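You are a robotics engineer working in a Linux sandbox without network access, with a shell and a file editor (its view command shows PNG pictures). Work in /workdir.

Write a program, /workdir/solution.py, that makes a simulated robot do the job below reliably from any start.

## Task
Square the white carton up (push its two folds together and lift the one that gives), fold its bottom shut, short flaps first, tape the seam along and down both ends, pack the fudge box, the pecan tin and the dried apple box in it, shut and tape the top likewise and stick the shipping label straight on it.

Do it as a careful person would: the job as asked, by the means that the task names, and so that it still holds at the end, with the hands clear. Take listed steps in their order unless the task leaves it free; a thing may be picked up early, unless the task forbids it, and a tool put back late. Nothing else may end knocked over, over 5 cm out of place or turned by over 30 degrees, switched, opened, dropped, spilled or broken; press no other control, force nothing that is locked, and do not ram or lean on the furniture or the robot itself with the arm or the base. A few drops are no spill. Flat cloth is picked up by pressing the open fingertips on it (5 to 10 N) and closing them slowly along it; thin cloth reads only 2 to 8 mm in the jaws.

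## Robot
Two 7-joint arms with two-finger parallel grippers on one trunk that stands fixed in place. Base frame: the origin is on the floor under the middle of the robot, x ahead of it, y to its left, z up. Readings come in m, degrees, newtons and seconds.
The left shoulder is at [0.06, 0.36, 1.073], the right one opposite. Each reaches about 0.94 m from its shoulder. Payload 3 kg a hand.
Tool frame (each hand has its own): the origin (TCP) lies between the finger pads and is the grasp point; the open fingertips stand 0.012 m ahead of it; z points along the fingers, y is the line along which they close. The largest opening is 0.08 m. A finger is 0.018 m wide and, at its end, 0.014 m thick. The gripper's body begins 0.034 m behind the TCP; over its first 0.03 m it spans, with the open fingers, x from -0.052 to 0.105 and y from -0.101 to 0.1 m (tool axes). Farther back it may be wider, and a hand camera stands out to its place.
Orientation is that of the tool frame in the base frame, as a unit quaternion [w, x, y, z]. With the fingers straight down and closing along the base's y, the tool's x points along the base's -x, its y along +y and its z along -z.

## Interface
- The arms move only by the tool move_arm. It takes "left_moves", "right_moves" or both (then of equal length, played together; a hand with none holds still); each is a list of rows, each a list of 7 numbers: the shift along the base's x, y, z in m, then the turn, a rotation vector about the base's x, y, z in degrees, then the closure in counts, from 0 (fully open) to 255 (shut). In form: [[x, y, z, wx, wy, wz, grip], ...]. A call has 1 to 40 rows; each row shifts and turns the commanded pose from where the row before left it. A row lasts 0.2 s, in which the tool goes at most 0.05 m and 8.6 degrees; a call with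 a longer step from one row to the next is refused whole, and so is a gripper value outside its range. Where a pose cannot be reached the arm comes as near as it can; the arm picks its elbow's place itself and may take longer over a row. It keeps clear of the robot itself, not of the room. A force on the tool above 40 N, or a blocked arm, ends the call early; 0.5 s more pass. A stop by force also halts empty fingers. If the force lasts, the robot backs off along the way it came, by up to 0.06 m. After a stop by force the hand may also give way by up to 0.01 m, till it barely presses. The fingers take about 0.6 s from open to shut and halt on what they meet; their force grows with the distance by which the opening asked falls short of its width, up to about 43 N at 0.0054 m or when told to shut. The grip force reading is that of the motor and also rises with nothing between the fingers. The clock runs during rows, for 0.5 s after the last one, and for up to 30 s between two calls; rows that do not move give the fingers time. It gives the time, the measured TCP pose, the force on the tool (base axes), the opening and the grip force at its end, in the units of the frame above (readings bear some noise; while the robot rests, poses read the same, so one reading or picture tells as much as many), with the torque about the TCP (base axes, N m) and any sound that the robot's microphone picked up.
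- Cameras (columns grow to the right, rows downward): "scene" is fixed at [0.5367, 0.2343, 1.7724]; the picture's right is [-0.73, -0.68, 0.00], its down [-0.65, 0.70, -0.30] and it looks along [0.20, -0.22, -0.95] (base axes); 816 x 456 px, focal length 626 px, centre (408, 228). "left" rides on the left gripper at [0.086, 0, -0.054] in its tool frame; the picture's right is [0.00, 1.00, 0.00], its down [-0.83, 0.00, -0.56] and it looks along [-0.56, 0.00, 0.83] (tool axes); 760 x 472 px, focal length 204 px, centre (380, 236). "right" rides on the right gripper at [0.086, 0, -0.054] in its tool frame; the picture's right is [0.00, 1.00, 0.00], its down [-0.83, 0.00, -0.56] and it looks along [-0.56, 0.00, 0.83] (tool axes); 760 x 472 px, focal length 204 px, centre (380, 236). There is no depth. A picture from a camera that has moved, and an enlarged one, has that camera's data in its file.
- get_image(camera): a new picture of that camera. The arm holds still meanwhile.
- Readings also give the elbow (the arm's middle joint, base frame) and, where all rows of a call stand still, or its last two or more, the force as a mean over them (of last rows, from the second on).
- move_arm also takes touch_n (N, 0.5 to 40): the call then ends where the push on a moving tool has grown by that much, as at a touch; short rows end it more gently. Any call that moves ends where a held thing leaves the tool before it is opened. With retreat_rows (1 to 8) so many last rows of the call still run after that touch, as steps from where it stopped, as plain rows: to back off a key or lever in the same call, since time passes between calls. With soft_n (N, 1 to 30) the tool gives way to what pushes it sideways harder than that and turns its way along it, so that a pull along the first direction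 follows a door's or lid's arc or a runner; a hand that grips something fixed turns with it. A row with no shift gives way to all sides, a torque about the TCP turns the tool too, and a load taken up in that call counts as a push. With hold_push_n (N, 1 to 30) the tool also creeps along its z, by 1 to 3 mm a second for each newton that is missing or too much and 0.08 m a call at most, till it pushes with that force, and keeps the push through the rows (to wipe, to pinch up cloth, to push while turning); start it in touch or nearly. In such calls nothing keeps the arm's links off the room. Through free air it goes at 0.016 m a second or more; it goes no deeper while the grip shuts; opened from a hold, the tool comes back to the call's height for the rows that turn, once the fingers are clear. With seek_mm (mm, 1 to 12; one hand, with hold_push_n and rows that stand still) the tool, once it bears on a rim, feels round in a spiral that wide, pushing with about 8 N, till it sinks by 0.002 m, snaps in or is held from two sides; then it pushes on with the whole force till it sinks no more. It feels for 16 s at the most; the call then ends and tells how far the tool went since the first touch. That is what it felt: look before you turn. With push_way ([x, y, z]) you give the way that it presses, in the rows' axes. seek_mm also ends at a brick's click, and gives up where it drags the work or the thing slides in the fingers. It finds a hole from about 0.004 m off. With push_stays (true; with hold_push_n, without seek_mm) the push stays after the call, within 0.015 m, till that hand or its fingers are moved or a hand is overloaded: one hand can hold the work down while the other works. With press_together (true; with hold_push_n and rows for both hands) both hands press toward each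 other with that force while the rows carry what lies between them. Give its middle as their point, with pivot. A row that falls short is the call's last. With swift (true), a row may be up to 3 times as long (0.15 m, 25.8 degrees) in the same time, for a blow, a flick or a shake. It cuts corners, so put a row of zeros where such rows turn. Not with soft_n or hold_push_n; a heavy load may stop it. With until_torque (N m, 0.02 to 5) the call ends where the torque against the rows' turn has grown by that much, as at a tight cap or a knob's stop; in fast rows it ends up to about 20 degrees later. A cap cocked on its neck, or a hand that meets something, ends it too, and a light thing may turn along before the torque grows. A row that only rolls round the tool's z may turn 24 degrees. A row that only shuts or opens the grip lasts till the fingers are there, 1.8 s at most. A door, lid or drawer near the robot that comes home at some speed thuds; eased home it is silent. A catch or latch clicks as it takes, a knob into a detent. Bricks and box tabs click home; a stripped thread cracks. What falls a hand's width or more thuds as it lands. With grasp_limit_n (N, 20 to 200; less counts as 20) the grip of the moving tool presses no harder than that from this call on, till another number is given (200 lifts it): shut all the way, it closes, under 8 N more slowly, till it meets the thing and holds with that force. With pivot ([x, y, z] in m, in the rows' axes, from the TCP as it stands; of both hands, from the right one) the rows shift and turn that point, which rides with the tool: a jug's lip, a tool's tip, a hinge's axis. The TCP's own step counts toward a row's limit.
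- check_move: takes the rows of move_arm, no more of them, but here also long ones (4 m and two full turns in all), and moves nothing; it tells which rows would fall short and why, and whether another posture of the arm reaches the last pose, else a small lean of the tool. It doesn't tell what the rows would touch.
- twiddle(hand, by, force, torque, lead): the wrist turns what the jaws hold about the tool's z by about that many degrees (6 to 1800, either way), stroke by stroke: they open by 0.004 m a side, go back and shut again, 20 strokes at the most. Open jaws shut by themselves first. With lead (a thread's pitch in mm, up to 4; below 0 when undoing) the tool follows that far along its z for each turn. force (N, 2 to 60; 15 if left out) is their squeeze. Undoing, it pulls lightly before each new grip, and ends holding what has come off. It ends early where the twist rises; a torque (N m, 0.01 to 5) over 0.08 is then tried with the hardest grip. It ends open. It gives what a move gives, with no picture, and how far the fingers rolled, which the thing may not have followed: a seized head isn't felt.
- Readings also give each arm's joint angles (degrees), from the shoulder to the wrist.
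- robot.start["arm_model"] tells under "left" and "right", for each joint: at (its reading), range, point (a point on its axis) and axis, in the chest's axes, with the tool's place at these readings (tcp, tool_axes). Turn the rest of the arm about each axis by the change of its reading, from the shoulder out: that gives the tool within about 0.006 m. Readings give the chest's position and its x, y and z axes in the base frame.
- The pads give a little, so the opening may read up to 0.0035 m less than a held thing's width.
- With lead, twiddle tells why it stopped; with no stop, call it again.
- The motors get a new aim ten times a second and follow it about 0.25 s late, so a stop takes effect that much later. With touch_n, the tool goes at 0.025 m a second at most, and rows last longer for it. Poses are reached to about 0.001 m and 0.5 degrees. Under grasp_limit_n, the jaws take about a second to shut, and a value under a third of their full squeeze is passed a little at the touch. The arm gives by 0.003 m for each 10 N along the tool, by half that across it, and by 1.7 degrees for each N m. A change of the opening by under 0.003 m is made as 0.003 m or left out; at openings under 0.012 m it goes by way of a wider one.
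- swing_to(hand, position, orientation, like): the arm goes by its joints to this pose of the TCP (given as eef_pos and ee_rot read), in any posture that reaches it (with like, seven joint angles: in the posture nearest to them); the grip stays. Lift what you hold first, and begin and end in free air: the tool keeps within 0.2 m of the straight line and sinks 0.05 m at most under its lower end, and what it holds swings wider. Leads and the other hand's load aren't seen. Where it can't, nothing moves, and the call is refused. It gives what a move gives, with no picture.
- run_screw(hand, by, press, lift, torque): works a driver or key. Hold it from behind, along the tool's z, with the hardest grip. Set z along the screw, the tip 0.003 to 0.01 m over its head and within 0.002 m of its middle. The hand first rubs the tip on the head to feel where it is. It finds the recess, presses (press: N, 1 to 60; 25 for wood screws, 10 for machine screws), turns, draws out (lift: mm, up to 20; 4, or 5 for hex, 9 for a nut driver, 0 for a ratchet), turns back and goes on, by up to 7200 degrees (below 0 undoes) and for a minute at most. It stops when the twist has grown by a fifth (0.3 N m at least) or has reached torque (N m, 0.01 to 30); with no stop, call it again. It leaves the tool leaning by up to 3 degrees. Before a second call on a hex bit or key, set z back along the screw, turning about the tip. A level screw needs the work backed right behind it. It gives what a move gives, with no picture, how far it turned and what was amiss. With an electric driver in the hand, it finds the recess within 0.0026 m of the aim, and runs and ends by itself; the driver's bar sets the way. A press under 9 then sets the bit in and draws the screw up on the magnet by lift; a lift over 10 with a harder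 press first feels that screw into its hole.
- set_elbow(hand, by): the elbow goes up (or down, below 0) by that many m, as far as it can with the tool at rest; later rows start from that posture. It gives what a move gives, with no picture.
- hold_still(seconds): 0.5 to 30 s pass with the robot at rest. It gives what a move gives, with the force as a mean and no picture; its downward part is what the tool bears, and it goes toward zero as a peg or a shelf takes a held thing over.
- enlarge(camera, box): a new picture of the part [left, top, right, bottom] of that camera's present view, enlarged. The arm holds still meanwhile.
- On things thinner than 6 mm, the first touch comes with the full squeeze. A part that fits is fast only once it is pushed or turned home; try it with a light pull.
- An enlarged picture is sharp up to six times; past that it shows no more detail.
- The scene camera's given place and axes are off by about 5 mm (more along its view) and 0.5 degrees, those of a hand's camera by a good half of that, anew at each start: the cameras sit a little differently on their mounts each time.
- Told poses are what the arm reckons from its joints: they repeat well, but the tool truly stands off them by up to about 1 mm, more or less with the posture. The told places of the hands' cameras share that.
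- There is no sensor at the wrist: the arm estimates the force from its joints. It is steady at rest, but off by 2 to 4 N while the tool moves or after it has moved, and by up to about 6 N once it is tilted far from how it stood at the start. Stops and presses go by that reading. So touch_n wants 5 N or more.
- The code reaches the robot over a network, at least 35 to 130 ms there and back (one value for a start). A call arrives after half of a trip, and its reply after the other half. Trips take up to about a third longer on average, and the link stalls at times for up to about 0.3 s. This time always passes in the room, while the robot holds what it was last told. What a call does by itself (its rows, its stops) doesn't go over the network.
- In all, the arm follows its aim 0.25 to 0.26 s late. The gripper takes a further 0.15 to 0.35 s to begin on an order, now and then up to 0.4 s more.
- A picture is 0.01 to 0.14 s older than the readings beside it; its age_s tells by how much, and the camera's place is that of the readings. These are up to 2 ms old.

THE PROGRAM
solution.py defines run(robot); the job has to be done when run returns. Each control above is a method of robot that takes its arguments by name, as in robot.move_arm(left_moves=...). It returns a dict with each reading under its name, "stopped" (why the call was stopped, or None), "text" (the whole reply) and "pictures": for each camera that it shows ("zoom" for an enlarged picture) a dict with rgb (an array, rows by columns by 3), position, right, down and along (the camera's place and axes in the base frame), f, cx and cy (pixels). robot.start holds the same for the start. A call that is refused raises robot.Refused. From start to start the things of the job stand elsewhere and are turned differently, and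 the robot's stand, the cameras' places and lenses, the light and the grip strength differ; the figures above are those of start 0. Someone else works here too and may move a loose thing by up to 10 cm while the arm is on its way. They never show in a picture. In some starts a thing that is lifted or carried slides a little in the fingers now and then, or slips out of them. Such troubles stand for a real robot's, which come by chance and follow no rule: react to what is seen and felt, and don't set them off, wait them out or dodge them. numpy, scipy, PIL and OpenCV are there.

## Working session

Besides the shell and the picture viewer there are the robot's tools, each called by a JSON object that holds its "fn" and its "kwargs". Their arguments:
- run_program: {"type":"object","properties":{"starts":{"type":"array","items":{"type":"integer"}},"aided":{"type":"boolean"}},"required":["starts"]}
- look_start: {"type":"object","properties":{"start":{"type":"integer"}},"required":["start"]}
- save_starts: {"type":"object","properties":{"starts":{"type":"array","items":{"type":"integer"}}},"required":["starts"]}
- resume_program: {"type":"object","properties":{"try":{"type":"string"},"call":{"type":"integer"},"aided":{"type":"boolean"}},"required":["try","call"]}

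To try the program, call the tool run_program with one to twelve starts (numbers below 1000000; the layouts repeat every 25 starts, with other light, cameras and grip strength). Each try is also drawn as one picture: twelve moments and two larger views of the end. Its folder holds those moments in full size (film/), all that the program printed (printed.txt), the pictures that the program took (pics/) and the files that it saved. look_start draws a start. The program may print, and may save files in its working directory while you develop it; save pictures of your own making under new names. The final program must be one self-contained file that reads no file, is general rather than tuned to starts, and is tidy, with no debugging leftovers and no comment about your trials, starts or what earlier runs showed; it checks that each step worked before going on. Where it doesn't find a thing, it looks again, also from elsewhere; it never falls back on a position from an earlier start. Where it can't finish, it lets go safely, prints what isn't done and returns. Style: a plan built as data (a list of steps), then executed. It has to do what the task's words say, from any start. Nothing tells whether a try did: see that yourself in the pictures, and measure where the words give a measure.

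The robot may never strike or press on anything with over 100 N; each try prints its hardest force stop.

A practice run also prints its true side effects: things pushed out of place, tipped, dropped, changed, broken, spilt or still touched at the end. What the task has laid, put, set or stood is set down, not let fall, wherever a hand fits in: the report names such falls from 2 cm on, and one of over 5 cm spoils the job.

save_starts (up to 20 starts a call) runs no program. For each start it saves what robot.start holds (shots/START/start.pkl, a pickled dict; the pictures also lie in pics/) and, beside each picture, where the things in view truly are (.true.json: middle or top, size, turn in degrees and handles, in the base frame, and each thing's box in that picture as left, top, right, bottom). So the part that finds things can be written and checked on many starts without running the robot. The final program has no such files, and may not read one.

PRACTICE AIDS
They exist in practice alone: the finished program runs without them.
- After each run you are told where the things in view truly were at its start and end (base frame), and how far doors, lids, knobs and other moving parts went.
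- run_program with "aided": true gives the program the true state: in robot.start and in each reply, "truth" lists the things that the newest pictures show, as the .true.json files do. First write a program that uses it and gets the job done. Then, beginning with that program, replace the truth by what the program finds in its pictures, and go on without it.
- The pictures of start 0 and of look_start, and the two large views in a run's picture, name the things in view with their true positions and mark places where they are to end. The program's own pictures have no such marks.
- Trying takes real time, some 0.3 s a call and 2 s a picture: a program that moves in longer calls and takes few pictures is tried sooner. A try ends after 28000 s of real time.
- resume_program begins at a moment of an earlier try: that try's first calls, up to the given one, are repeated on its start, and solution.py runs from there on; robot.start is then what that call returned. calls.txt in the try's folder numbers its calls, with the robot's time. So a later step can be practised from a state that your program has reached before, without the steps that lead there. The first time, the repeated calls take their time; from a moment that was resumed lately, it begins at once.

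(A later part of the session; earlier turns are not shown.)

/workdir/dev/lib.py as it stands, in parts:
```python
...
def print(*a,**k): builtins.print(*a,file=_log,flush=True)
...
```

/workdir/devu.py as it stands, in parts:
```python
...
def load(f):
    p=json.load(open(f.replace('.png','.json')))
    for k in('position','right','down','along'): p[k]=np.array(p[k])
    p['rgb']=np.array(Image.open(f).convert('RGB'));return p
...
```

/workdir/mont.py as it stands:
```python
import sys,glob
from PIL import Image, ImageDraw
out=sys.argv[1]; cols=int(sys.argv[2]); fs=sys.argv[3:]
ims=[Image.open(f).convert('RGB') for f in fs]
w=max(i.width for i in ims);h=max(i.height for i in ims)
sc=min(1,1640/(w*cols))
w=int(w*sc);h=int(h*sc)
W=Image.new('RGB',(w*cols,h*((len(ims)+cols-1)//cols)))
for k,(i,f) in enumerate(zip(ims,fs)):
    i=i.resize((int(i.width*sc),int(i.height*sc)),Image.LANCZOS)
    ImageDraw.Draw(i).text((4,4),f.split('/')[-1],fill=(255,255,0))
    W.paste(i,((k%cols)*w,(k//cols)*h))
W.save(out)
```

```bash
cd /workdir; ls; ls runs | tail -20; cat mk.sh last.sh
```

```text
__pycache__
dev
devk.py
devu.py
last.sh
lay.py
mk.sh
mont.py
pics
runs
shots
solution.py
start0
tab.py
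v
032_start37
033_start37
034_start37
035_start37
036_start37
037_start37
038_start37
039_start37
040_start37
041_start37
042_start2
043_start4
044_start37
045_start37
046_start37
047_start37
048_start37
049_start37
050_start37
051_start37
#!/bin/bash
cat dev/lib.py "$@" > solution.py && python3 -m py_compile solution.py
#!/bin/bash
# last.sh cols npics nruns
ds=$(ls -d runs/* | sort -t/ -k2 -n | tail -${3:-1}); fs=""
for d in $ds; do echo "== $d $(date +%T)"; cat $d/log.txt; fs="$fs $(ls $d/pics/*zoom*.png 2>/dev/null | tail -${2:-12})"; done
[ -n "${fs// /}" ] && python3 mont.py v/a.png ${1:-3} $fs; true
```

```bash
cd /workdir && for r in 010 030 050; do echo "=== $r"; sed -n '/^def main/,$p' runs/${r}_start37/solution.py; done; echo; echo == e1; cat dev/e1.py; cat devu.py devk.py
```

```text
=== 010
def main(robot):
    g=Rig(robot);u,v,P=frame0(g)
    def sh(tag): print(f"{tag} wall {wall(g)} in {g.T['white carton inside']['top']} FL {g.F('left')} FR {g.F('right')} eL {((g.pose('left')[0]-g.cmd['left'][0])*1000).round(1)} eR {((g.pose('right')[0]-g.cmd['right'][0])*1000).round(1)}")
    def L(a,z,t):   # inner tip edge at (a,z), leaning out by t
        R=tool(-Z*cs(t)-u*sn(t),-u);return (P(a,0,z)-R@np.array([.009,0,.012]),R,G(.03))
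    def Rr(a,z,t):
        R=tool(-Z*cs(t)+u*sn(t),u);return (P(a,0,z)-R@np.array([.009,0,.012]),R,G(.03))
    t=20;zl=.003;zr=.008
    g.go(left=[L(.125,.15,0),L(.125,.03,t)],right=[Rr(-.275,.15,0),Rr(-.275,.03,t)])
    g.go(left=[L(.125,zl+.002,t),L(.112,zl+.002,t)],right=[Rr(-.275,zr,t),Rr(-.262,zr,t)],v=.004);sh('near')
    for d in(.006,.008,.010,.012,.014,.016,.018):
        g.go(left=L(.11-d,zl+.002,t),right=Rr(-.26+d,zr,t),v=.002);sh(f'push {d}')
        g.go(right=Rr(-.26+d,zr+.012,t),v=.002);sh('   lift')
        if wall(g)>3.5: break
        g.go(right=Rr(-.26+d,zr,t),v=.003)
    for th,d,tl,hl in((10,.008,20,.005),(16,.005,20,.005),(25,.004,25,.005),(40,.003,35,.012),(55,.002,45,.022),(70,.002,55,.03),(80,.001,62,.035),(90,.001,62,.035)):
        off=hl/math.tan(math.radians(th))*(th>30)-0.0035*sn(th)
        g.go(left=L(.11-d-off,hl,tl),right=Rr(-.11-.15*cs(th)+d-.0035*sn(th),.003+(.15-.004)*sn(th),t),v=.003 if th<12 else .006,w=3);sh(f'th{th}')
    g.zoom(P(0,0,.07),.3)
    g.go(right=(g.cmd['right'][0]-u*.03,None),v=.005);sh('back 3cm')
    g.go(right=(g.cmd['right'][0]-u*.03,None),v=.005);sh('back 6cm')
    g.go(right=(g.cmd['right'][0]-u*.08+Z*.03,None),v=.01);sh('released')
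    g.wait(5);sh('5s')
    g.zoom(P(0,0,.07),.3)
=== 030
def main(robot):
    g=Rig(robot,(G(.03),G(.03)));u=rot(Z,1)@Y;v=np.cross(u,Z);C=np.array([.643,.177,TZ])+v*.044
    P=lambda a,b,c:C+a*u+b*v+c*Z
    g.go(right=(None,None,G(.06)));g.go(right=(g.cmd['right'][0]-Z*.006,None),v=.002)
    def tip(a,r,yaw,back=0):
        d=-v*cs(a)-u*sn(a);n=u*cs(a)-v*sn(a)
        return press(P(.11,-.0455,.095)+d*r+n*(.0035+back),n,rot(Z,yaw)@lean(1,72,u),0)
    g.go(left=[tipx(P(.14,0,.06),1,60,u),tip(0,.055,15,.03),tip(0,.055,15,.004)],v=.02);g.wait(.5);print(J(g,'left'));g.show('ready')
    last=0
    for a in(30,60,90,105,120,135):
        g.go(left=[tip(b,.055,max(15,(b-30)*.62)) for b in range(last,a+1,5)],v=.006);g.show(f'fold {a}');last=a;print('    ',g.T['white carton back wall']['centre'],g.T['white carton back wall']['axis'],J(g,'left'))
    g.zoom(P(0,0,.07),.3)
    g.go(left=[tip(b,.055,max(15,(b-30)*.62)) for b in range(last,29,-15)]+[tip(30,.055,15,back=.05)],v=.015);g.show('free')
    g.go(right=[tipx(P(-.125,0,.17),-1,20,u),tipx(P(-.17,0,.2),-1,40,u)],v=.01);g.wait(1);g.zoom(P(0,0,.07),.3);g.show('right off');dump(g,['wall'])
=== 050
def main(robot):
    g=Rig(robot,(G(.03),G(.018)));g.pic('scene');H=.1035;u,v,P=box(g)
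    p,R=g.cmd['right'];g.go(right=(p-Z*.007,R),left=tipx(P(.22,0,.28),1,50,u,w=.08),v=.02);g.show('pressed');where(g)
    a=rot(Z,-44)@X;Hn=np.array([.842,.462,.769+C0])+a*A0;R=gun_tool(a,Z,S)
    g.fly(left=[(Hn+Z*.2-a*.05,R,G(.06)),(Hn-R[:,2]*.08,R)]);qg=J(g,'left');g.go(left=(Hn,R),v=.02);g.go(left=(None,None,255));print(g.r['left_gripper_width'],g.F('left'))
    g.go(left=(Hn+Z*.3,R),v=.03);g.pic('left');print(g.T['blue tape gun'],Hn+Z*.3)
    strip(g,H)
    p,R2=g.cmd['right'];g.go(right=(p+Z*.02,R2),v=.005);g.fly(right=tipx(P(-.22,0,.28),-1,70,u))
    g.swing('left',Hn+Z*.3,R,like=qg);g.pic('left');print(g.T['blue tape gun']);g.go(left=(Hn+Z*.02,R));g.go(left=(Hn+Z*.002,R),v=.004)
    g.go(left=(None,None,G(.06)));g.go(left=[(Hn-R[:,2]*.08,R),(Hn+Z*.25-a*.1,R)]);g.fly(left=tipx(P(.22,0,.22),1,70,u));g.zoom(P(.1,0,.08),.2,'left');g.show('taped')
    t=g.T['shipping label'];c=np.array(t['centre']);d=rot(Z,t['yaw']+90)@X;s=np.cross(Z,d);E=c-d*.057
    p=38;R=tool(d*cs(p)-Z*sn(p),-s);w=.024;at=lambda a,z,w:(E+d*a+Z*z,R,G(w))
    g.fly(right=[at(-.03,.15,w),at(-.025,.008,w)],left=view(P(-.03,-.22,.2),P(-.03,0,.11)));print(J(g,'right'),J(g,'left'))
    g.go(right=at(.001,.008,w),v=.005);print(g.F('right'))
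    g.go(right=at(.001,.008,0));print(g.F('right'),g.r['right_gripper_width'],g.T['shipping label'])
    g.go(right=[at(a,z,0) for a,z in((-.01,.02),(-.04,.05),(-.08,.09),(-.1,.17))],v=.006);g.pic('right');print(g.T['shipping label'],g.pose('right')[0])
    u,v,P=box(g);L=lambda a,z,p,w=0:(P(a,-.025,H+.0035+z),tool(u*cs(p)-Z*sn(p),v),G(w))
    g.fly(right=L(-.1,.14,35));print(J(g,'right'));g.zoom(P(-.05,-.025,.17),.15,'left');print(g.T['shipping label'],g.pose('right')[0]);g.zoom(P(-.05,-.025,.2),.1,'right')

== e1
def main(robot):
    g=Rig(robot,(G(.03),255));g.pic('scene');H=.105;u,v,P=box(g)
    L=lambda a,z,p,w=0:(P(a,-.03,H+z),tool(u*cs(p)-Z*sn(p),v),G(w))
    def sh(t,cam='left'):
        g.zoom(P(-.02,-.03,.13),.12,cam);l=g.T['shipping label'];print(t,np.array(l['centre'])-P(0,0,H),l['yaw'],l['tilt'],l['foot_top_z'],g.F('left'),g.F('right'),repr(g.r['text'].split('clock')[0]))
    g.go(right=L(-.035,.1,35),v=.01);g.go(right=L(-.035,.078,35),v=.003);sh('tip')
    g.go(right=L(-.055,.05,35),v=.003);sh('half')
    g.go(right=[L(-.062,.03,35),L(-.065,.02,35)],v=.003);sh('down')
    R=lean(1,40,u);pr=lambda a,z,w=.035:edge(P(a,-.03,H+z),R,-.009,w)
    g.fly(left=[tipx(P(.15,-.15,.25),1,70,u),pr(.06,.1),pr(.03,.02)]);print(J(g,'left'))
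    g.go(left=[pr(.03,-.003),pr(-.005,-.003)],v=.004);sh('pressed','right')
    g.go(right=L(-.065,.024,35,.016));sh('open','right')
    g.go(right=L(-.08,.024,35,.016),v=.002);sh('back 15','right')
    g.go(right=L(-.11,.024,35,.016),v=.002);sh('back 45','right')
    g.go(right=L(-.2,.1,35,.016),v=.02);sh('away')
    g.go(left=[pr(-.06,-.003),pr(-.06,.01),pr(.05,.1)],v=.006);sh('wiped')
import json,numpy as np,cv2
from PIL import Image
def load(f):
    p=json.load(open(f.replace('.png','.json')))
    for k in('position','right','down','along'): p[k]=np.array(p[k])
    p['rgb']=np.array(Image.open(f).convert('RGB'));return p
def ray(p,u,v):
    d=p['along']+(u-p['cx'])/p['f']*p['right']+(v-p['cy'])/p['f']*p['down'];return d/np.linalg.norm(d)
def onz(p,u,v,z):
    d=ray(p,u,v);return p['position']+d*(z-p['position'][2])/d[2]
def tri(obs):
    A=np.zeros((3,3));b=np.zeros(3)
    for p,u,v in obs:
        d=ray(p,u,v);M=np.eye(3)-np.outer(d,d);A+=M;b+=M@p['position']
    x=np.linalg.solve(A,b)
    return x,[round(float(np.linalg.norm(np.cross(x-p['position'],ray(p,u,v)))),4) for p,u,v in obs]
def ortho(p,z,x0,x1,y0,y1,res):
    xs=np.arange(x1,x0,-res);ys=np.arange(y1,y0,-res)
    X,Y=np.meshgrid(xs,ys,indexing='ij')
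    d=np.stack([X,Y,np.full_like(X,z)],-1)-p['position'];zz=d@p['along']
    u=p['cx']+p['f']*(d@p['right'])/zz;v=p['cy']+p['f']*(d@p['down'])/zz
    return cv2.remap(p['rgb'],(u-0.5).astype('f4'),(v-0.5).astype('f4'),cv2.INTER_LINEAR)
exec(open('dev/lib.py').read().split('import builtins')[0])
import pickle
def cs(d): return math.cos(math.radians(d))
def sn(d): return math.sin(math.radians(d))
S=pickle.load(open('shots/0/start.pkl','rb'))
ARM={h:Arm(S['arm_model'][h],S['chest position'],S['chest axes']) for h in('left','right')}
def path(h,wps,q=None,show=True):
    A=ARM[h];q=A.at if q is None else q;p0,R0=A.fk(q)[:2]
    for p,R in wps:
        w=rv(R@R0.T);k=int(max(np.linalg.norm(p-p0)/.04,np.linalg.norm(w)/10))+1;worst=0
        for i in range(1,k+1):
            q,n=A.ik(p0+(p-p0)*i/k,Rot.from_rotvec(w*i/k,degrees=True).as_matrix()@R0,q);worst=max(worst,n)
        p0,R0=p,R
        if show: print(np.degrees(q).round(),round(worst,4),'elbow',A.fk(q)[2][3].round(2))
    return q
```

```bash
cd /workdir && python3 -c "
import json
d=json.load(open('shots/37/pics/000_scene.true.json'))
for t in d['things']: print({k:v for k,v in t.items() if k!='box'})
"; ls shots/37 shots/37/pics; cat lay.py; cat v/geo.py; cat v/arm.py; cat mont.py
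```

```text
{'name': 'fudge box', 'centre': [0.677, -0.237, 0.758], 'size': [0.1, 0.052, 0.036], 'yaw': 3.0, 'tilt': 0, 'foot_top_z': [0.74, 0.776]}
{'name': 'white carton inside', 'top': [0.643, 0.178, 0.818], 'size': [0.208, 0.138], 'yaw': -89.0}
{'name': 'pecan tin', 'centre': [0.507, -0.434, 0.771], 'size': [0.056, 0.056, 0.062], 'yaw': -43.0, 'tilt': 0, 'foot_top_z': [0.74, 0.802]}
{'name': 'dried apple box', 'centre': [0.642, -0.367, 0.76], 'size': [0.05, 0.085, 0.04], 'yaw': -29.0, 'tilt': 0, 'foot_top_z': [0.74, 0.78]}
{'name': 'shipping label', 'centre': [0.803, -0.216, 0.815], 'size': [0.076, 0.114, 0.0], 'yaw': -115.0, 'tilt': 0, 'foot_top_z': [0.814, 0.816]}
{'name': 'white carton left bottom flap', 'centre': [0.602, 0.213, 0.748], 'handles': [[0.573, 0.188, 0.749]], 'moves': 'turns', 'axis': [0.02, -1.0, 0.03], 'pivot': [0.64, 0.213, 0.748], 'now': 0.0, 'shut_open': [90.0, 0.0]}
{'name': 'white carton left wall', 'centre': [0.687, 0.214, 0.748], 'moves': 'turns', 'axis': [-1.0, -0.02, 0.0], 'pivot': [0.688, 0.139, 0.749], 'now': 2.0, 'shut_open': [90.0, 0.0]}
{'name': 'white carton front bottom flap', 'centre': [0.599, 0.177, 0.742], 'handles': [[0.568, 0.212, 0.742]], 'moves': 'turns', 'axis': [-0.02, 1.0, 0.0], 'pivot': [0.637, 0.178, 0.742], 'now': 0.0, 'shut_open': [90.0, 0.0]}
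{'name': 'white carton left top flap', 'centre': [0.772, 0.216, 0.748], 'handles': [[0.802, 0.216, 0.748]], 'moves': 'turns', 'axis': [-0.02, 1.0, -0.03], 'pivot': [0.734, 0.215, 0.748], 'now': 0.0, 'shut_open': [90.0, 0.0]}
{'name': 'white carton front top flap', 'centre': [0.776, 0.18, 0.742], 'handles': [[0.806, 0.181, 0.742]], 'moves': 'turns', 'axis': [0.02, -1.0, 0.0], 'pivot': [0.738, 0.18, 0.742], 'now': 0.0, 'shut_open': [90.0, 0.0]}
{'name': 'white carton back bottom flap', 'centre': [0.601, 0.027, 0.751], 'handles': [[0.572, -0.009, 0.751]], 'moves': 'turns', 'axis': [0.02, -1.0, 0.0], 'pivot': [0.639, 0.028, 0.751], 'now': 0.0, 'shut_open': [90.0, 0.0]}
{'name': 'white carton back wall', 'centre': [0.69, 0.029, 0.751], 'moves': 'turns', 'axis': [-1.0, -0.02, 0.0], 'pivot': [0.692, -0.081, 0.749], 'now': 178.0, 'shut_open': [90.0, 0.0]}
{'name': 'white carton back top flap', 'centre': [0.779, 0.031, 0.751], 'handles': [[0.809, 0.031, 0.751]], 'moves': 'turns', 'axis': [-0.02, 1.0, 0.0], 'pivot': [0.741, 0.03, 0.751], 'now': 0.0, 'shut_open': [90.0, 0.0]}
shots/37:
pics
start.pkl

shots/37/pics:
000_left.json
000_left.png
000_left.true.json
000_right.json
000_right.png
000_right.true.json
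000_scene.json
000_scene.png
000_scene.true.json
from devu import *
import pickle
tiles=[]
for s in range(25):
    T={}
    for c in ['scene','left','right']:
        for t in json.load(open(f'shots/{s}/pics/000_{c}.true.json'))['things']: T[t['name']]=t
    d=pickle.load(open(f'shots/{s}/start.pkl','rb'))
    res=0.0033;x0,x1,y0,y1=0.35,1.2,-0.55,0.80
    im=ortho(d['pictures']['scene'],0.75,x0,x1,y0,y1,res)
    def px(p): return (int((y1-p[1])/res),int((x1-p[0])/res))
    def rect(c,sz,yaw,col):
        a=np.radians(yaw);e=np.array([np.cos(a),np.sin(a)]);f=np.array([-e[1],e[0]])
        cv2.polylines(im,[np.array([px(np.array(c[:2])+e*sz[0]/2*i+f*sz[1]/2*j) for i,j in((1,1),(1,-1),(-1,-1),(-1,1))])],True,col,1)
    for n,t in T.items():
        if 'size' in t and 'centre' in t and 'carton' not in n: rect(t['centre'],t['size'],t['yaw'],(0,255,255))
    t=T['white carton inside'];a=np.radians(t['yaw']);e=np.array([np.cos(a),np.sin(a)]);f=np.array([-e[1],e[0]])
    rect(np.array(t['top'][:2])+e*0.075+f*0.044,(0.37,0.25),t['yaw'],(0,255,0))
    for y in(.36,-.36): cv2.circle(im,px((0.06,y)),int(.79/res),(255,255,0),1)
    cv2.putText(im,str(s),(3,14),0,0.5,(255,255,255),1)
    tiles.append(im)
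tiles+= [np.zeros_like(im)]*3
Image.fromarray(np.vstack([np.hstack(tiles[i:i+4]) for i in range(0,28,4)])).save('v/a.png')
exec(open('devk.py').read())
def gun_tool(a,c,s=45): return tool(a*sn(s)-c*cs(s),a*cs(s)+c*sn(s))
exec(open('dev/st.py').read())
def hand_boxes(w):
    B=[((-.032,.032),(-.103,.103),(-.11,-.037)),((-.052,-.028),(-.016,.016),(-.083,-.048)),((.072,.112),(-.016,.016),(-.088,-.05)),((.03,.08),(-.006,.006),(-.1,-.07)),((-.044,.044),(-.044,.044),(-.2,-.11)),((-.03,.03),(.04,.09),(-.16,-.115))]
    for s in(1,-1): B+=[((-.009,.009),sorted((s*w/2,s*(w/2+.014))),(-.008,.0115)),((-.01,.01),sorted((s*(w/2+.005),s*(w/2+.025))),(-.04,-.02))]
    return np.array(B,float)
def pts(B,d=.02):
    o=[]
    for b in B:
        g=np.meshgrid(*[np.linspace(l,h,int((h-l)/d)+2) for l,h in b]);o.append(np.stack(g,-1).reshape(-1,3))
    return np.vstack(o)
def dist(P,B):
    c=B.mean(2);h=(B[:,:,1]-B[:,:,0])/2;q=np.abs(P[:,None]-c)-h
    return (np.linalg.norm(np.maximum(q,0),axis=2)+np.minimum(q.max(2),0)).min()
GUN=np.array([((-.0625,.07),(-.011,.011),(-.017,.017)),((.073,.179),(-.026,.08),(-.029,.029)),((.17,.247),(-.046,.0),(-.029,.029))])
H=.176;C=np.array([.675,.15,TZ]);u=Y;v=X;P=lambda a,b,c:C+a*u+b*v+c*Z
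CART=np.array([((-.0785,.0785),(-.1135,.1135),(0,H+.0035))])
def gunframe(p,lam):
    a=-Z*cs(lam)-u*sn(lam);b=-u*cs(lam)+Z*sn(lam);Rg=np.column_stack([a,b,np.cross(a,b)]);return p-Rg@ROLL,Rg
HP=pts(hand_boxes(0));body=pts(hand_boxes(0)[:6]);tips=pts(hand_boxes(0)[6:])
res=[]
for s,a0 in((45,-.005),):
 for psi in(45,60,75,90):
  for t in(50,65,80):
   for roll in(-120,-90,-60,-45,-30,0,30,60,90,120,150,180):
    for tu,tv in((-.085,-.05),(-.06,-.05)):
     R=rot(Z,psi-90)@lean(-1,t,Y)@rot(Z,roll);T=tips@R.T;k=T[:,2].argmin();p=P(tu,tv,H+.0035)-T[k]
     W=HP@R.T+p;dc=dist(body@R.T+p-C,CART);dg=dl=1
     for a,z,lam in((-.1255,-.045,-5),(-.1255,0,-5),(-.11,.015,5),(-.06,.015,15),(0,.015,20)):
        o,Rg=gunframe(P(a,0,H+z),lam);dg=min(dg,dist((W-o)@Rg,GUN))
        pl,Rl=gunp(P(a,0,H+z),u,lam,s,a0);dl=min(dl,dist((W-pl)@Rl,hand_boxes(.022)))
     res.append((min(dc+.005,dg+.005,dl-.04),psi,t,roll,tu,round(dc,3),round(dg,3),round(dl,3)))
for r in sorted(res,reverse=True)[:25]: print(np.round(r,3))
exec(open('devk.py').read())
import cv2
from PIL import Image
ims=[]
for s in(3,8,12,23):
    S=pickle.load(open(f'shots/{s}/start.pkl','rb'));pic=S['pictures']['scene'];im=pic['rgb'].copy()
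    for k in('position','right','down','along'): pic[k]=np.array(pic[k])
    for h in('left','right'):
        A=Arm(S['arm_model'][h],S['chest position'],S['chest axes']);p,R,P,Ax=A.fk(A.at)
        def ball(c,r,col):
            u,v=proj(pic,c);cv2.circle(im,(int(u),int(v)),int(pic['f']*r/((c-pic['position'])@pic['along'])),col,1)
        W=P[5];ball(W,.05,(255,0,0));ball(W+Ax[5]*.07,.05,(0,255,0));ball(W-Ax[5]*.07,.05,(0,0,255));ball(p-R[:,2]*.27,.044,(255,255,0));ball(P[3],.06,(255,0,255))
        f=Ax[4]*np.sign(Ax[4]@(P[3]-W));ball(W+f*.25,.06,(0,255,255))
    ims.append(im)
Image.fromarray(np.vstack([np.hstack(ims[:2]),np.hstack(ims[2:])])).save('v/a.png')
for q in([26.9,63.3,16.7,68.4,-53.8,36.2,-108.2],[55.3,56.7,-25.,84.2,4.6,21.2,-143.2],[56.4,59.9,-24.4,75.9,2.8,25.8,-137.5]):
    p,R,P,Ax=ARM['right'].fk(np.radians(q));print(p-[.688,.126,.74],'wrist',P[5]-[.688,.126,.74],'ax6',Ax[5],'elbow',P[3])
import sys,glob
from PIL import Image, ImageDraw
out=sys.argv[1]; cols=int(sys.argv[2]); fs=sys.argv[3:]
ims=[Image.open(f).convert('RGB') for f in fs]
w=max(i.width for i in ims);h=max(i.height for i in ims)
sc=min(1,1640/(w*cols))
w=int(w*sc);h=int(h*sc)
W=Image.new('RGB',(w*cols,h*((len(ims)+cols-1)//cols)))
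for k,(i,f) in enumerate(zip(ims,fs)):
    i=i.resize((int(i.width*sc),int(i.height*sc)),Image.LANCZOS)
    ImageDraw.Draw(i).text((4,4),f.split('/')[-1],fill=(255,255,0))
    W.paste(i,((k%cols)*w,(k//cols)*h))
W.save(out)
```

View /workdir/start0/pics/000_scene.png

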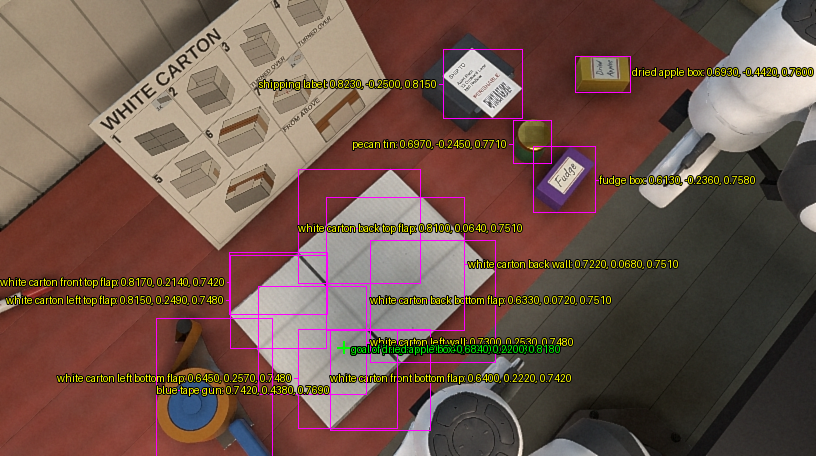

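```bash
cd /workdir && python3 - < lay.py && cat tab.py && python3 - < tab.py
```

```text
import json,pickle,numpy as np
for s in range(28):
    T={}
    for c in ['scene','left','right']:
        for t in json.load(open(f'shots/{s}/pics/000_{c}.true.json'))['things']: T[t['name']]=t
    d=pickle.load(open(f'shots/{s}/start.pkl','rb'))
    def f(n):
        t=T.get(n)
        if not t: return 'none'
        c=t.get('centre',t.get('top'))
        return f"{c[0]:.3f},{c[1]:+.3f},{c[2]:.3f} {t.get('yaw',0):+4.0f}"
    print(s,'| box',f('white carton inside'),T['white carton inside']['size'] if 'white carton inside' in T else '','| gun',f('blue tape gun'),'| lab',f('shipping label'),'| F',f('fudge box'),'| P',f('pecan tin'),'| A',f('dried apple box'))
    print('     cam',d['pictures']['scene']['position'],d['pictures']['scene']['f'],d['pictures']['left']['f'],d['chest position'],[ (n,T[n]['size']) for n in ['fudge box','pecan tin','dried apple box','blue tape gun','shipping label'] if n in T] if s<4 else '', [n for n in T if 'carton' not in n and n not in ('fudge box','pecan tin','dried apple box','blue tape gun','shipping label')])
0 | box 0.684,+0.220,0.818  -93 [0.208, 0.138] | gun 0.742,+0.438,0.769   -5 | lab 0.823,-0.250,0.815  -90 | F 0.613,-0.236,0.758  -86 | P 0.697,-0.245,0.771   +3 | A 0.693,-0.442,0.760  -48
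     cam [0.5367 0.2343 1.7724] 626.4 204.4 [0.0001, 0.0, 1.0729] [('fudge box', [0.1, 0.052, 0.036]), ('pecan tin', [0.056, 0.056, 0.062]), ('dried apple box', [0.05, 0.085, 0.04]), ('blue tape gun', [0.307, 0.125, 0.058]), ('shipping label', [0.076, 0.114, 0.0])] []
1 | box 0.709,+0.248,0.818  -92 [0.208, 0.138] | gun none | lab 0.768,-0.200,0.815 -109 | F 0.624,-0.191,0.758 -143 | P 0.819,-0.345,0.771  +78 | A 0.624,-0.340,0.760 -170
     cam [0.53   0.1293 1.7791] 626.4 204.4 [-0.0001, 0.0, 1.073] [('fudge box', [0.1, 0.052, 0.036]), ('pecan tin', [0.056, 0.056, 0.062]), ('dried apple box', [0.05, 0.085, 0.04]), ('shipping label', [0.076, 0.114, 0.0])] ['label feeder']
2 | box 0.524,+0.365,0.818  -68 [0.208, 0.138] | gun none | lab 0.820,+0.047,0.815  -64 | F 0.629,-0.020,0.758 -164 | P 0.693,-0.165,0.771  +56 | A 0.901,-0.071,0.760  +11
     cam [ 0.4808 -0.1136  1.7372] 465.7 204.4 [-0.0001, -0.0, 1.0731] [('fudge box', [0.1, 0.052, 0.036]), ('pecan tin', [0.056, 0.056, 0.062]), ('dried apple box', [0.05, 0.085, 0.04]), ('shipping label', [0.076, 0.114, 0.0])] []
3 | box 0.608,+0.314,0.818  -81 [0.208, 0.138] | gun none | lab 0.790,-0.132,0.815  -90 | F 0.703,-0.184,0.758  -90 | P 0.620,-0.035,0.771  -77 | A 0.596,-0.154,0.760  +66
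     cam [ 0.4905 -0.0887  1.7492] 491.4 204.4 [-0.0001, -0.0, 1.0729] [('fudge box', [0.1, 0.052, 0.036]), ('pecan tin', [0.056, 0.056, 0.062]), ('dried apple box', [0.05, 0.085, 0.04]), ('shipping label', [0.076, 0.114, 0.0])] ['label feeder', 'leaflet']
4 | box 0.717,+0.188,0.818  -97 [0.208, 0.138] | gun 0.826,+0.491,0.769  -12 | lab 0.822,-0.202,0.815  -97 | F 0.615,-0.163,0.758  -93 | P 0.810,-0.303,0.771   -7 | A 0.560,-0.269,0.760 +176
     cam [0.5716 0.0681 1.7623] 555.7 204.4 [0.0002, -0.0, 1.0729]  ['label feeder']
5 | box 0.717,+0.199,0.818  -96 [0.208, 0.138] | gun none | lab 0.806,-0.283,0.815  -96 | F 0.596,-0.203,0.758  +36 | P 0.799,-0.164,0.771 -176 | A 0.595,-0.376,0.760  -44
     cam [0.5196 0.2036 1.7541] 552.1 204.4 [0.0001, -0.0002, 1.073]  ['label feeder']
6 | box 0.597,+0.328,0.818  -61 [0.208, 0.138] | gun 0.709,+0.618,0.769   +8 | lab 0.856,+0.036,0.815  -61 | F 0.694,-0.095,0.758 -122 | P 0.701,+0.020,0.771 -169 | A 0.828,-0.119,0.760 +141
     cam [ 0.5151 -0.1885  1.9536] 577.3 204.4 [-0.0, 0.0, 1.0729]  []
7 | box 0.648,+0.241,0.818  -85 [0.208, 0.138] | gun 0.743,+0.563,0.769  -24 | lab 0.849,-0.073,0.815 -120 | F 0.704,-0.075,0.758  -59 | P 0.902,+0.202,0.771 -104 | A 0.696,-0.199,0.760 -162
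     cam [0.5755 0.0658 1.7385] 437.5 204.4 [-0.0002, 0.0, 1.073]  ['label feeder']
8 | box 0.640,+0.161,0.818  -84 [0.208, 0.138] | gun none | lab 0.794,-0.209,0.815  -72 | F 0.795,-0.384,0.758 -105 | P 0.655,-0.159,0.771 -134 | A 0.663,-0.307,0.760 -121
     cam [ 0.3798 -0.1601  1.8081] 626.4 204.4 [-0.0001, -0.0, 1.0728]  ['label feeder']
9 | box 0.715,+0.224,0.818 -105 [0.208, 0.138] | gun none | lab 0.834,-0.150,0.815  -89 | F 0.588,-0.221,0.758  -84 | P 0.805,-0.270,0.771  +52 | A 0.698,-0.265,0.760 -170
     cam [0.4931 0.2408 1.7071] 626.4 204.4 [0.0001, 0.0001, 1.073]  ['label feeder']
10 | box 0.684,+0.137,0.818 -103 [0.208, 0.138] | gun 0.909,+0.344,0.769  -23 | lab 0.771,-0.230,0.815 -104 | F 0.633,-0.282,0.758  +72 | P 0.803,-0.396,0.771  -93 | A 0.589,-0.490,0.760 +102
     cam [ 0.5323 -0.0098  1.7934] 438.6 204.4 [-0.0002, -0.0, 1.0729]  []
11 | box 0.729,+0.366,0.818 -104 [0.208, 0.138] | gun none | lab 0.924,-0.132,0.815  -98 | F 0.700,-0.147,0.758  -40 | P 0.871,+0.015,0.771 -132 | A 0.774,-0.267,0.760 -175
     cam [ 0.3112 -0.5288  1.7908] 611.6 204.4 [-0.0002, 0.0, 1.073]  []
12 | box 0.643,+0.178,0.818  -89 [0.208, 0.138] | gun none | lab 0.803,-0.216,0.815 -115 | F 0.677,-0.237,0.758   +3 | P 0.507,-0.434,0.771  -43 | A 0.642,-0.367,0.760  -29
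     cam [ 0.4285 -0.1506  1.795 ] 626.4 204.4 [0.0, -0.0001, 1.0732]  ['label feeder']
13 | box 0.701,+0.348,0.818  -80 [0.208, 0.138] | gun none | lab 0.873,-0.027,0.815 -100 | F 0.650,-0.035,0.758 -164 | P 0.764,-0.037,0.771  -52 | A 0.653,-0.144,0.760  -82
     cam [ 0.4869 -0.1297  1.9728] 584.1 204.4 [-0.0001, 0.0, 1.0729]  []
14 | box 0.696,+0.142,0.818  -90 [0.208, 0.138] | gun 0.738,+0.376,0.769   +3 | lab 0.769,-0.222,0.815  -77 | F 0.709,-0.354,0.758   +6 | P 0.604,-0.224,0.771  +53 | A 0.556,-0.345,0.760 +163
     cam [ 0.3576 -0.0206  2.0667] 626.4 204.4 [-0.0, 0.0, 1.0729]  ['label feeder']
15 | box 0.601,+0.250,0.818  -91 [0.208, 0.138] | gun 0.812,+0.464,0.769  -14 | lab 0.754,-0.209,0.815  -73 | F 0.620,-0.094,0.758 +163 | P 0.784,-0.069,0.771  -39 | A 0.604,-0.257,0.760  +79
     cam [0.4864 0.1702 1.7502] 613.0 204.4 [-0.0002, -0.0, 1.0729]  ['label feeder']
16 | box 0.654,+0.344,0.818  -75 [0.208, 0.138] | gun none | lab 0.867,-0.047,0.815 -106 | F 0.646,-0.033,0.758 +176 | P 0.815,+0.080,0.771  -21 | A 0.734,-0.157,0.760  +37
     cam [ 0.2623 -0.2044  2.244 ] 626.4 204.4 [0.0, -0.0, 1.0729]  []
17 | box 0.632,+0.312,0.818  -88 [0.208, 0.138] | gun 0.642,+0.657,0.769  -19 | lab 0.861,-0.013,0.815  -98 | F 0.600,-0.060,0.758  -78 | P 0.698,-0.054,0.771  +31 | A 0.642,-0.169,0.760  -85
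     cam [0.3555 0.0121 1.6912] 626.4 204.4 [-0.0, 0.0, 1.0729]  []
18 | box 0.604,+0.412,0.818  -82 [0.208, 0.138] | gun 0.657,+0.670,0.769  +12 | lab 0.896,+0.067,0.815  -78 | F 0.859,-0.114,0.758  -53 | P 0.763,+0.104,0.771  -73 | A 0.740,-0.175,0.760 +114
     cam [ 0.4775 -0.0819  1.9907] 517.7 204.4 [0.0002, -0.0, 1.073]  []
19 | box 0.596,+0.305,0.818  -82 [0.208, 0.138] | gun none | lab 0.871,-0.069,0.815  -74 | F 0.652,-0.141,0.758   +3 | P 0.723,-0.012,0.771 -122 | A 0.774,-0.154,0.760  +91
     cam [0.3731 0.7816 1.5232] 626.4 204.4 [0.0001, -0.0001, 1.073]  []
20 | box 0.701,+0.320,0.818 +111 [0.208, 0.138] | gun none | lab 0.749,+0.098,0.815 -101 | F 0.625,+0.081,0.758 +106 | P 0.804,-0.048,0.771 +113 | A 0.689,-0.113,0.760  +78
     cam [0.3561 0.1171 1.7324] 626.4 204.4 [-0.0003, 0.0001, 1.0729]  ['label feeder']
21 | box 0.655,+0.284,0.818  -88 [0.208, 0.138] | gun none | lab 0.815,-0.086,0.815  -88 | F 0.665,-0.154,0.758 -131 | P 0.559,-0.082,0.771  +67 | A 0.768,-0.215,0.760 -170
     cam [0.5278 0.2978 1.7436] 626.4 204.4 [-0.0001, -0.0, 1.0731]  ['label feeder']
22 | box 0.637,+0.293,0.818  -74 [0.208, 0.138] | gun none | lab 0.790,-0.022,0.815  -91 | F 0.623,-0.069,0.758 +161 | P 0.630,-0.171,0.771 +110 | A 0.793,-0.200,0.760  +81
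     cam [0.5434 0.0339 1.7695] 572.5 204.4 [0.0001, -0.0001, 1.0731]  ['label feeder']
23 | box 0.664,+0.105,0.818 -106 [0.208, 0.138] | gun 0.822,+0.323,0.769  -18 | lab 0.695,-0.249,0.815 -103 | F 0.533,-0.323,0.758 -120 | P 0.549,-0.190,0.771  +29 | A 0.662,-0.412,0.760 +108
     cam [ 0.2451 -0.0786  2.0771] 626.4 204.4 [0.0, 0.0, 1.0729]  ['label feeder']
24 | box 0.668,+0.237,0.818 -105 [0.208, 0.138] | gun none | lab 0.868,-0.127,0.815  -83 | F 0.660,-0.112,0.758 -179 | P 0.642,-0.259,0.771 -105 | A 0.762,-0.257,0.760 -178
     cam [0.4233 0.1624 1.6954] 547.9 204.4 [0.0, 0.0, 1.073]  ['label feeder']
25 | box 0.684,+0.220,0.818  -93 [0.208, 0.138] | gun 0.742,+0.438,0.769   -5 | lab 0.823,-0.250,0.815  -90 | F 0.613,-0.236,0.758  -86 | P 0.697,-0.245,0.771   +3 | A 0.693,-0.442,0.760  -48
     cam [0.4307 1.0057 1.5256] 626.4 204.4 [-0.0001, -0.0003, 1.0731]  ['label feeder']
26 | box 0.709,+0.248,0.818  -92 [0.208, 0.138] | gun none | lab 0.768,-0.200,0.815 -109 | F 0.624,-0.191,0.758 -143 | P 0.819,-0.345,0.771  +78 | A 0.624,-0.340,0.760 -170
     cam [0.5952 0.1797 1.7812] 626.4 204.4 [0.0001, -0.0, 1.0731]  ['label feeder']
27 | box 0.524,+0.365,0.818  -68 [0.208, 0.138] | gun 0.600,+0.641,0.769   +4 | lab 0.820,+0.047,0.815  -64 | F 0.629,-0.020,0.758 -164 | P 0.693,-0.165,0.771  +56 | A 0.901,-0.071,0.760  +11
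     cam [ 0.4431 -0.0066  1.976 ] 603.4 204.4 [0.0001, -0.0001, 1.073]  []
```

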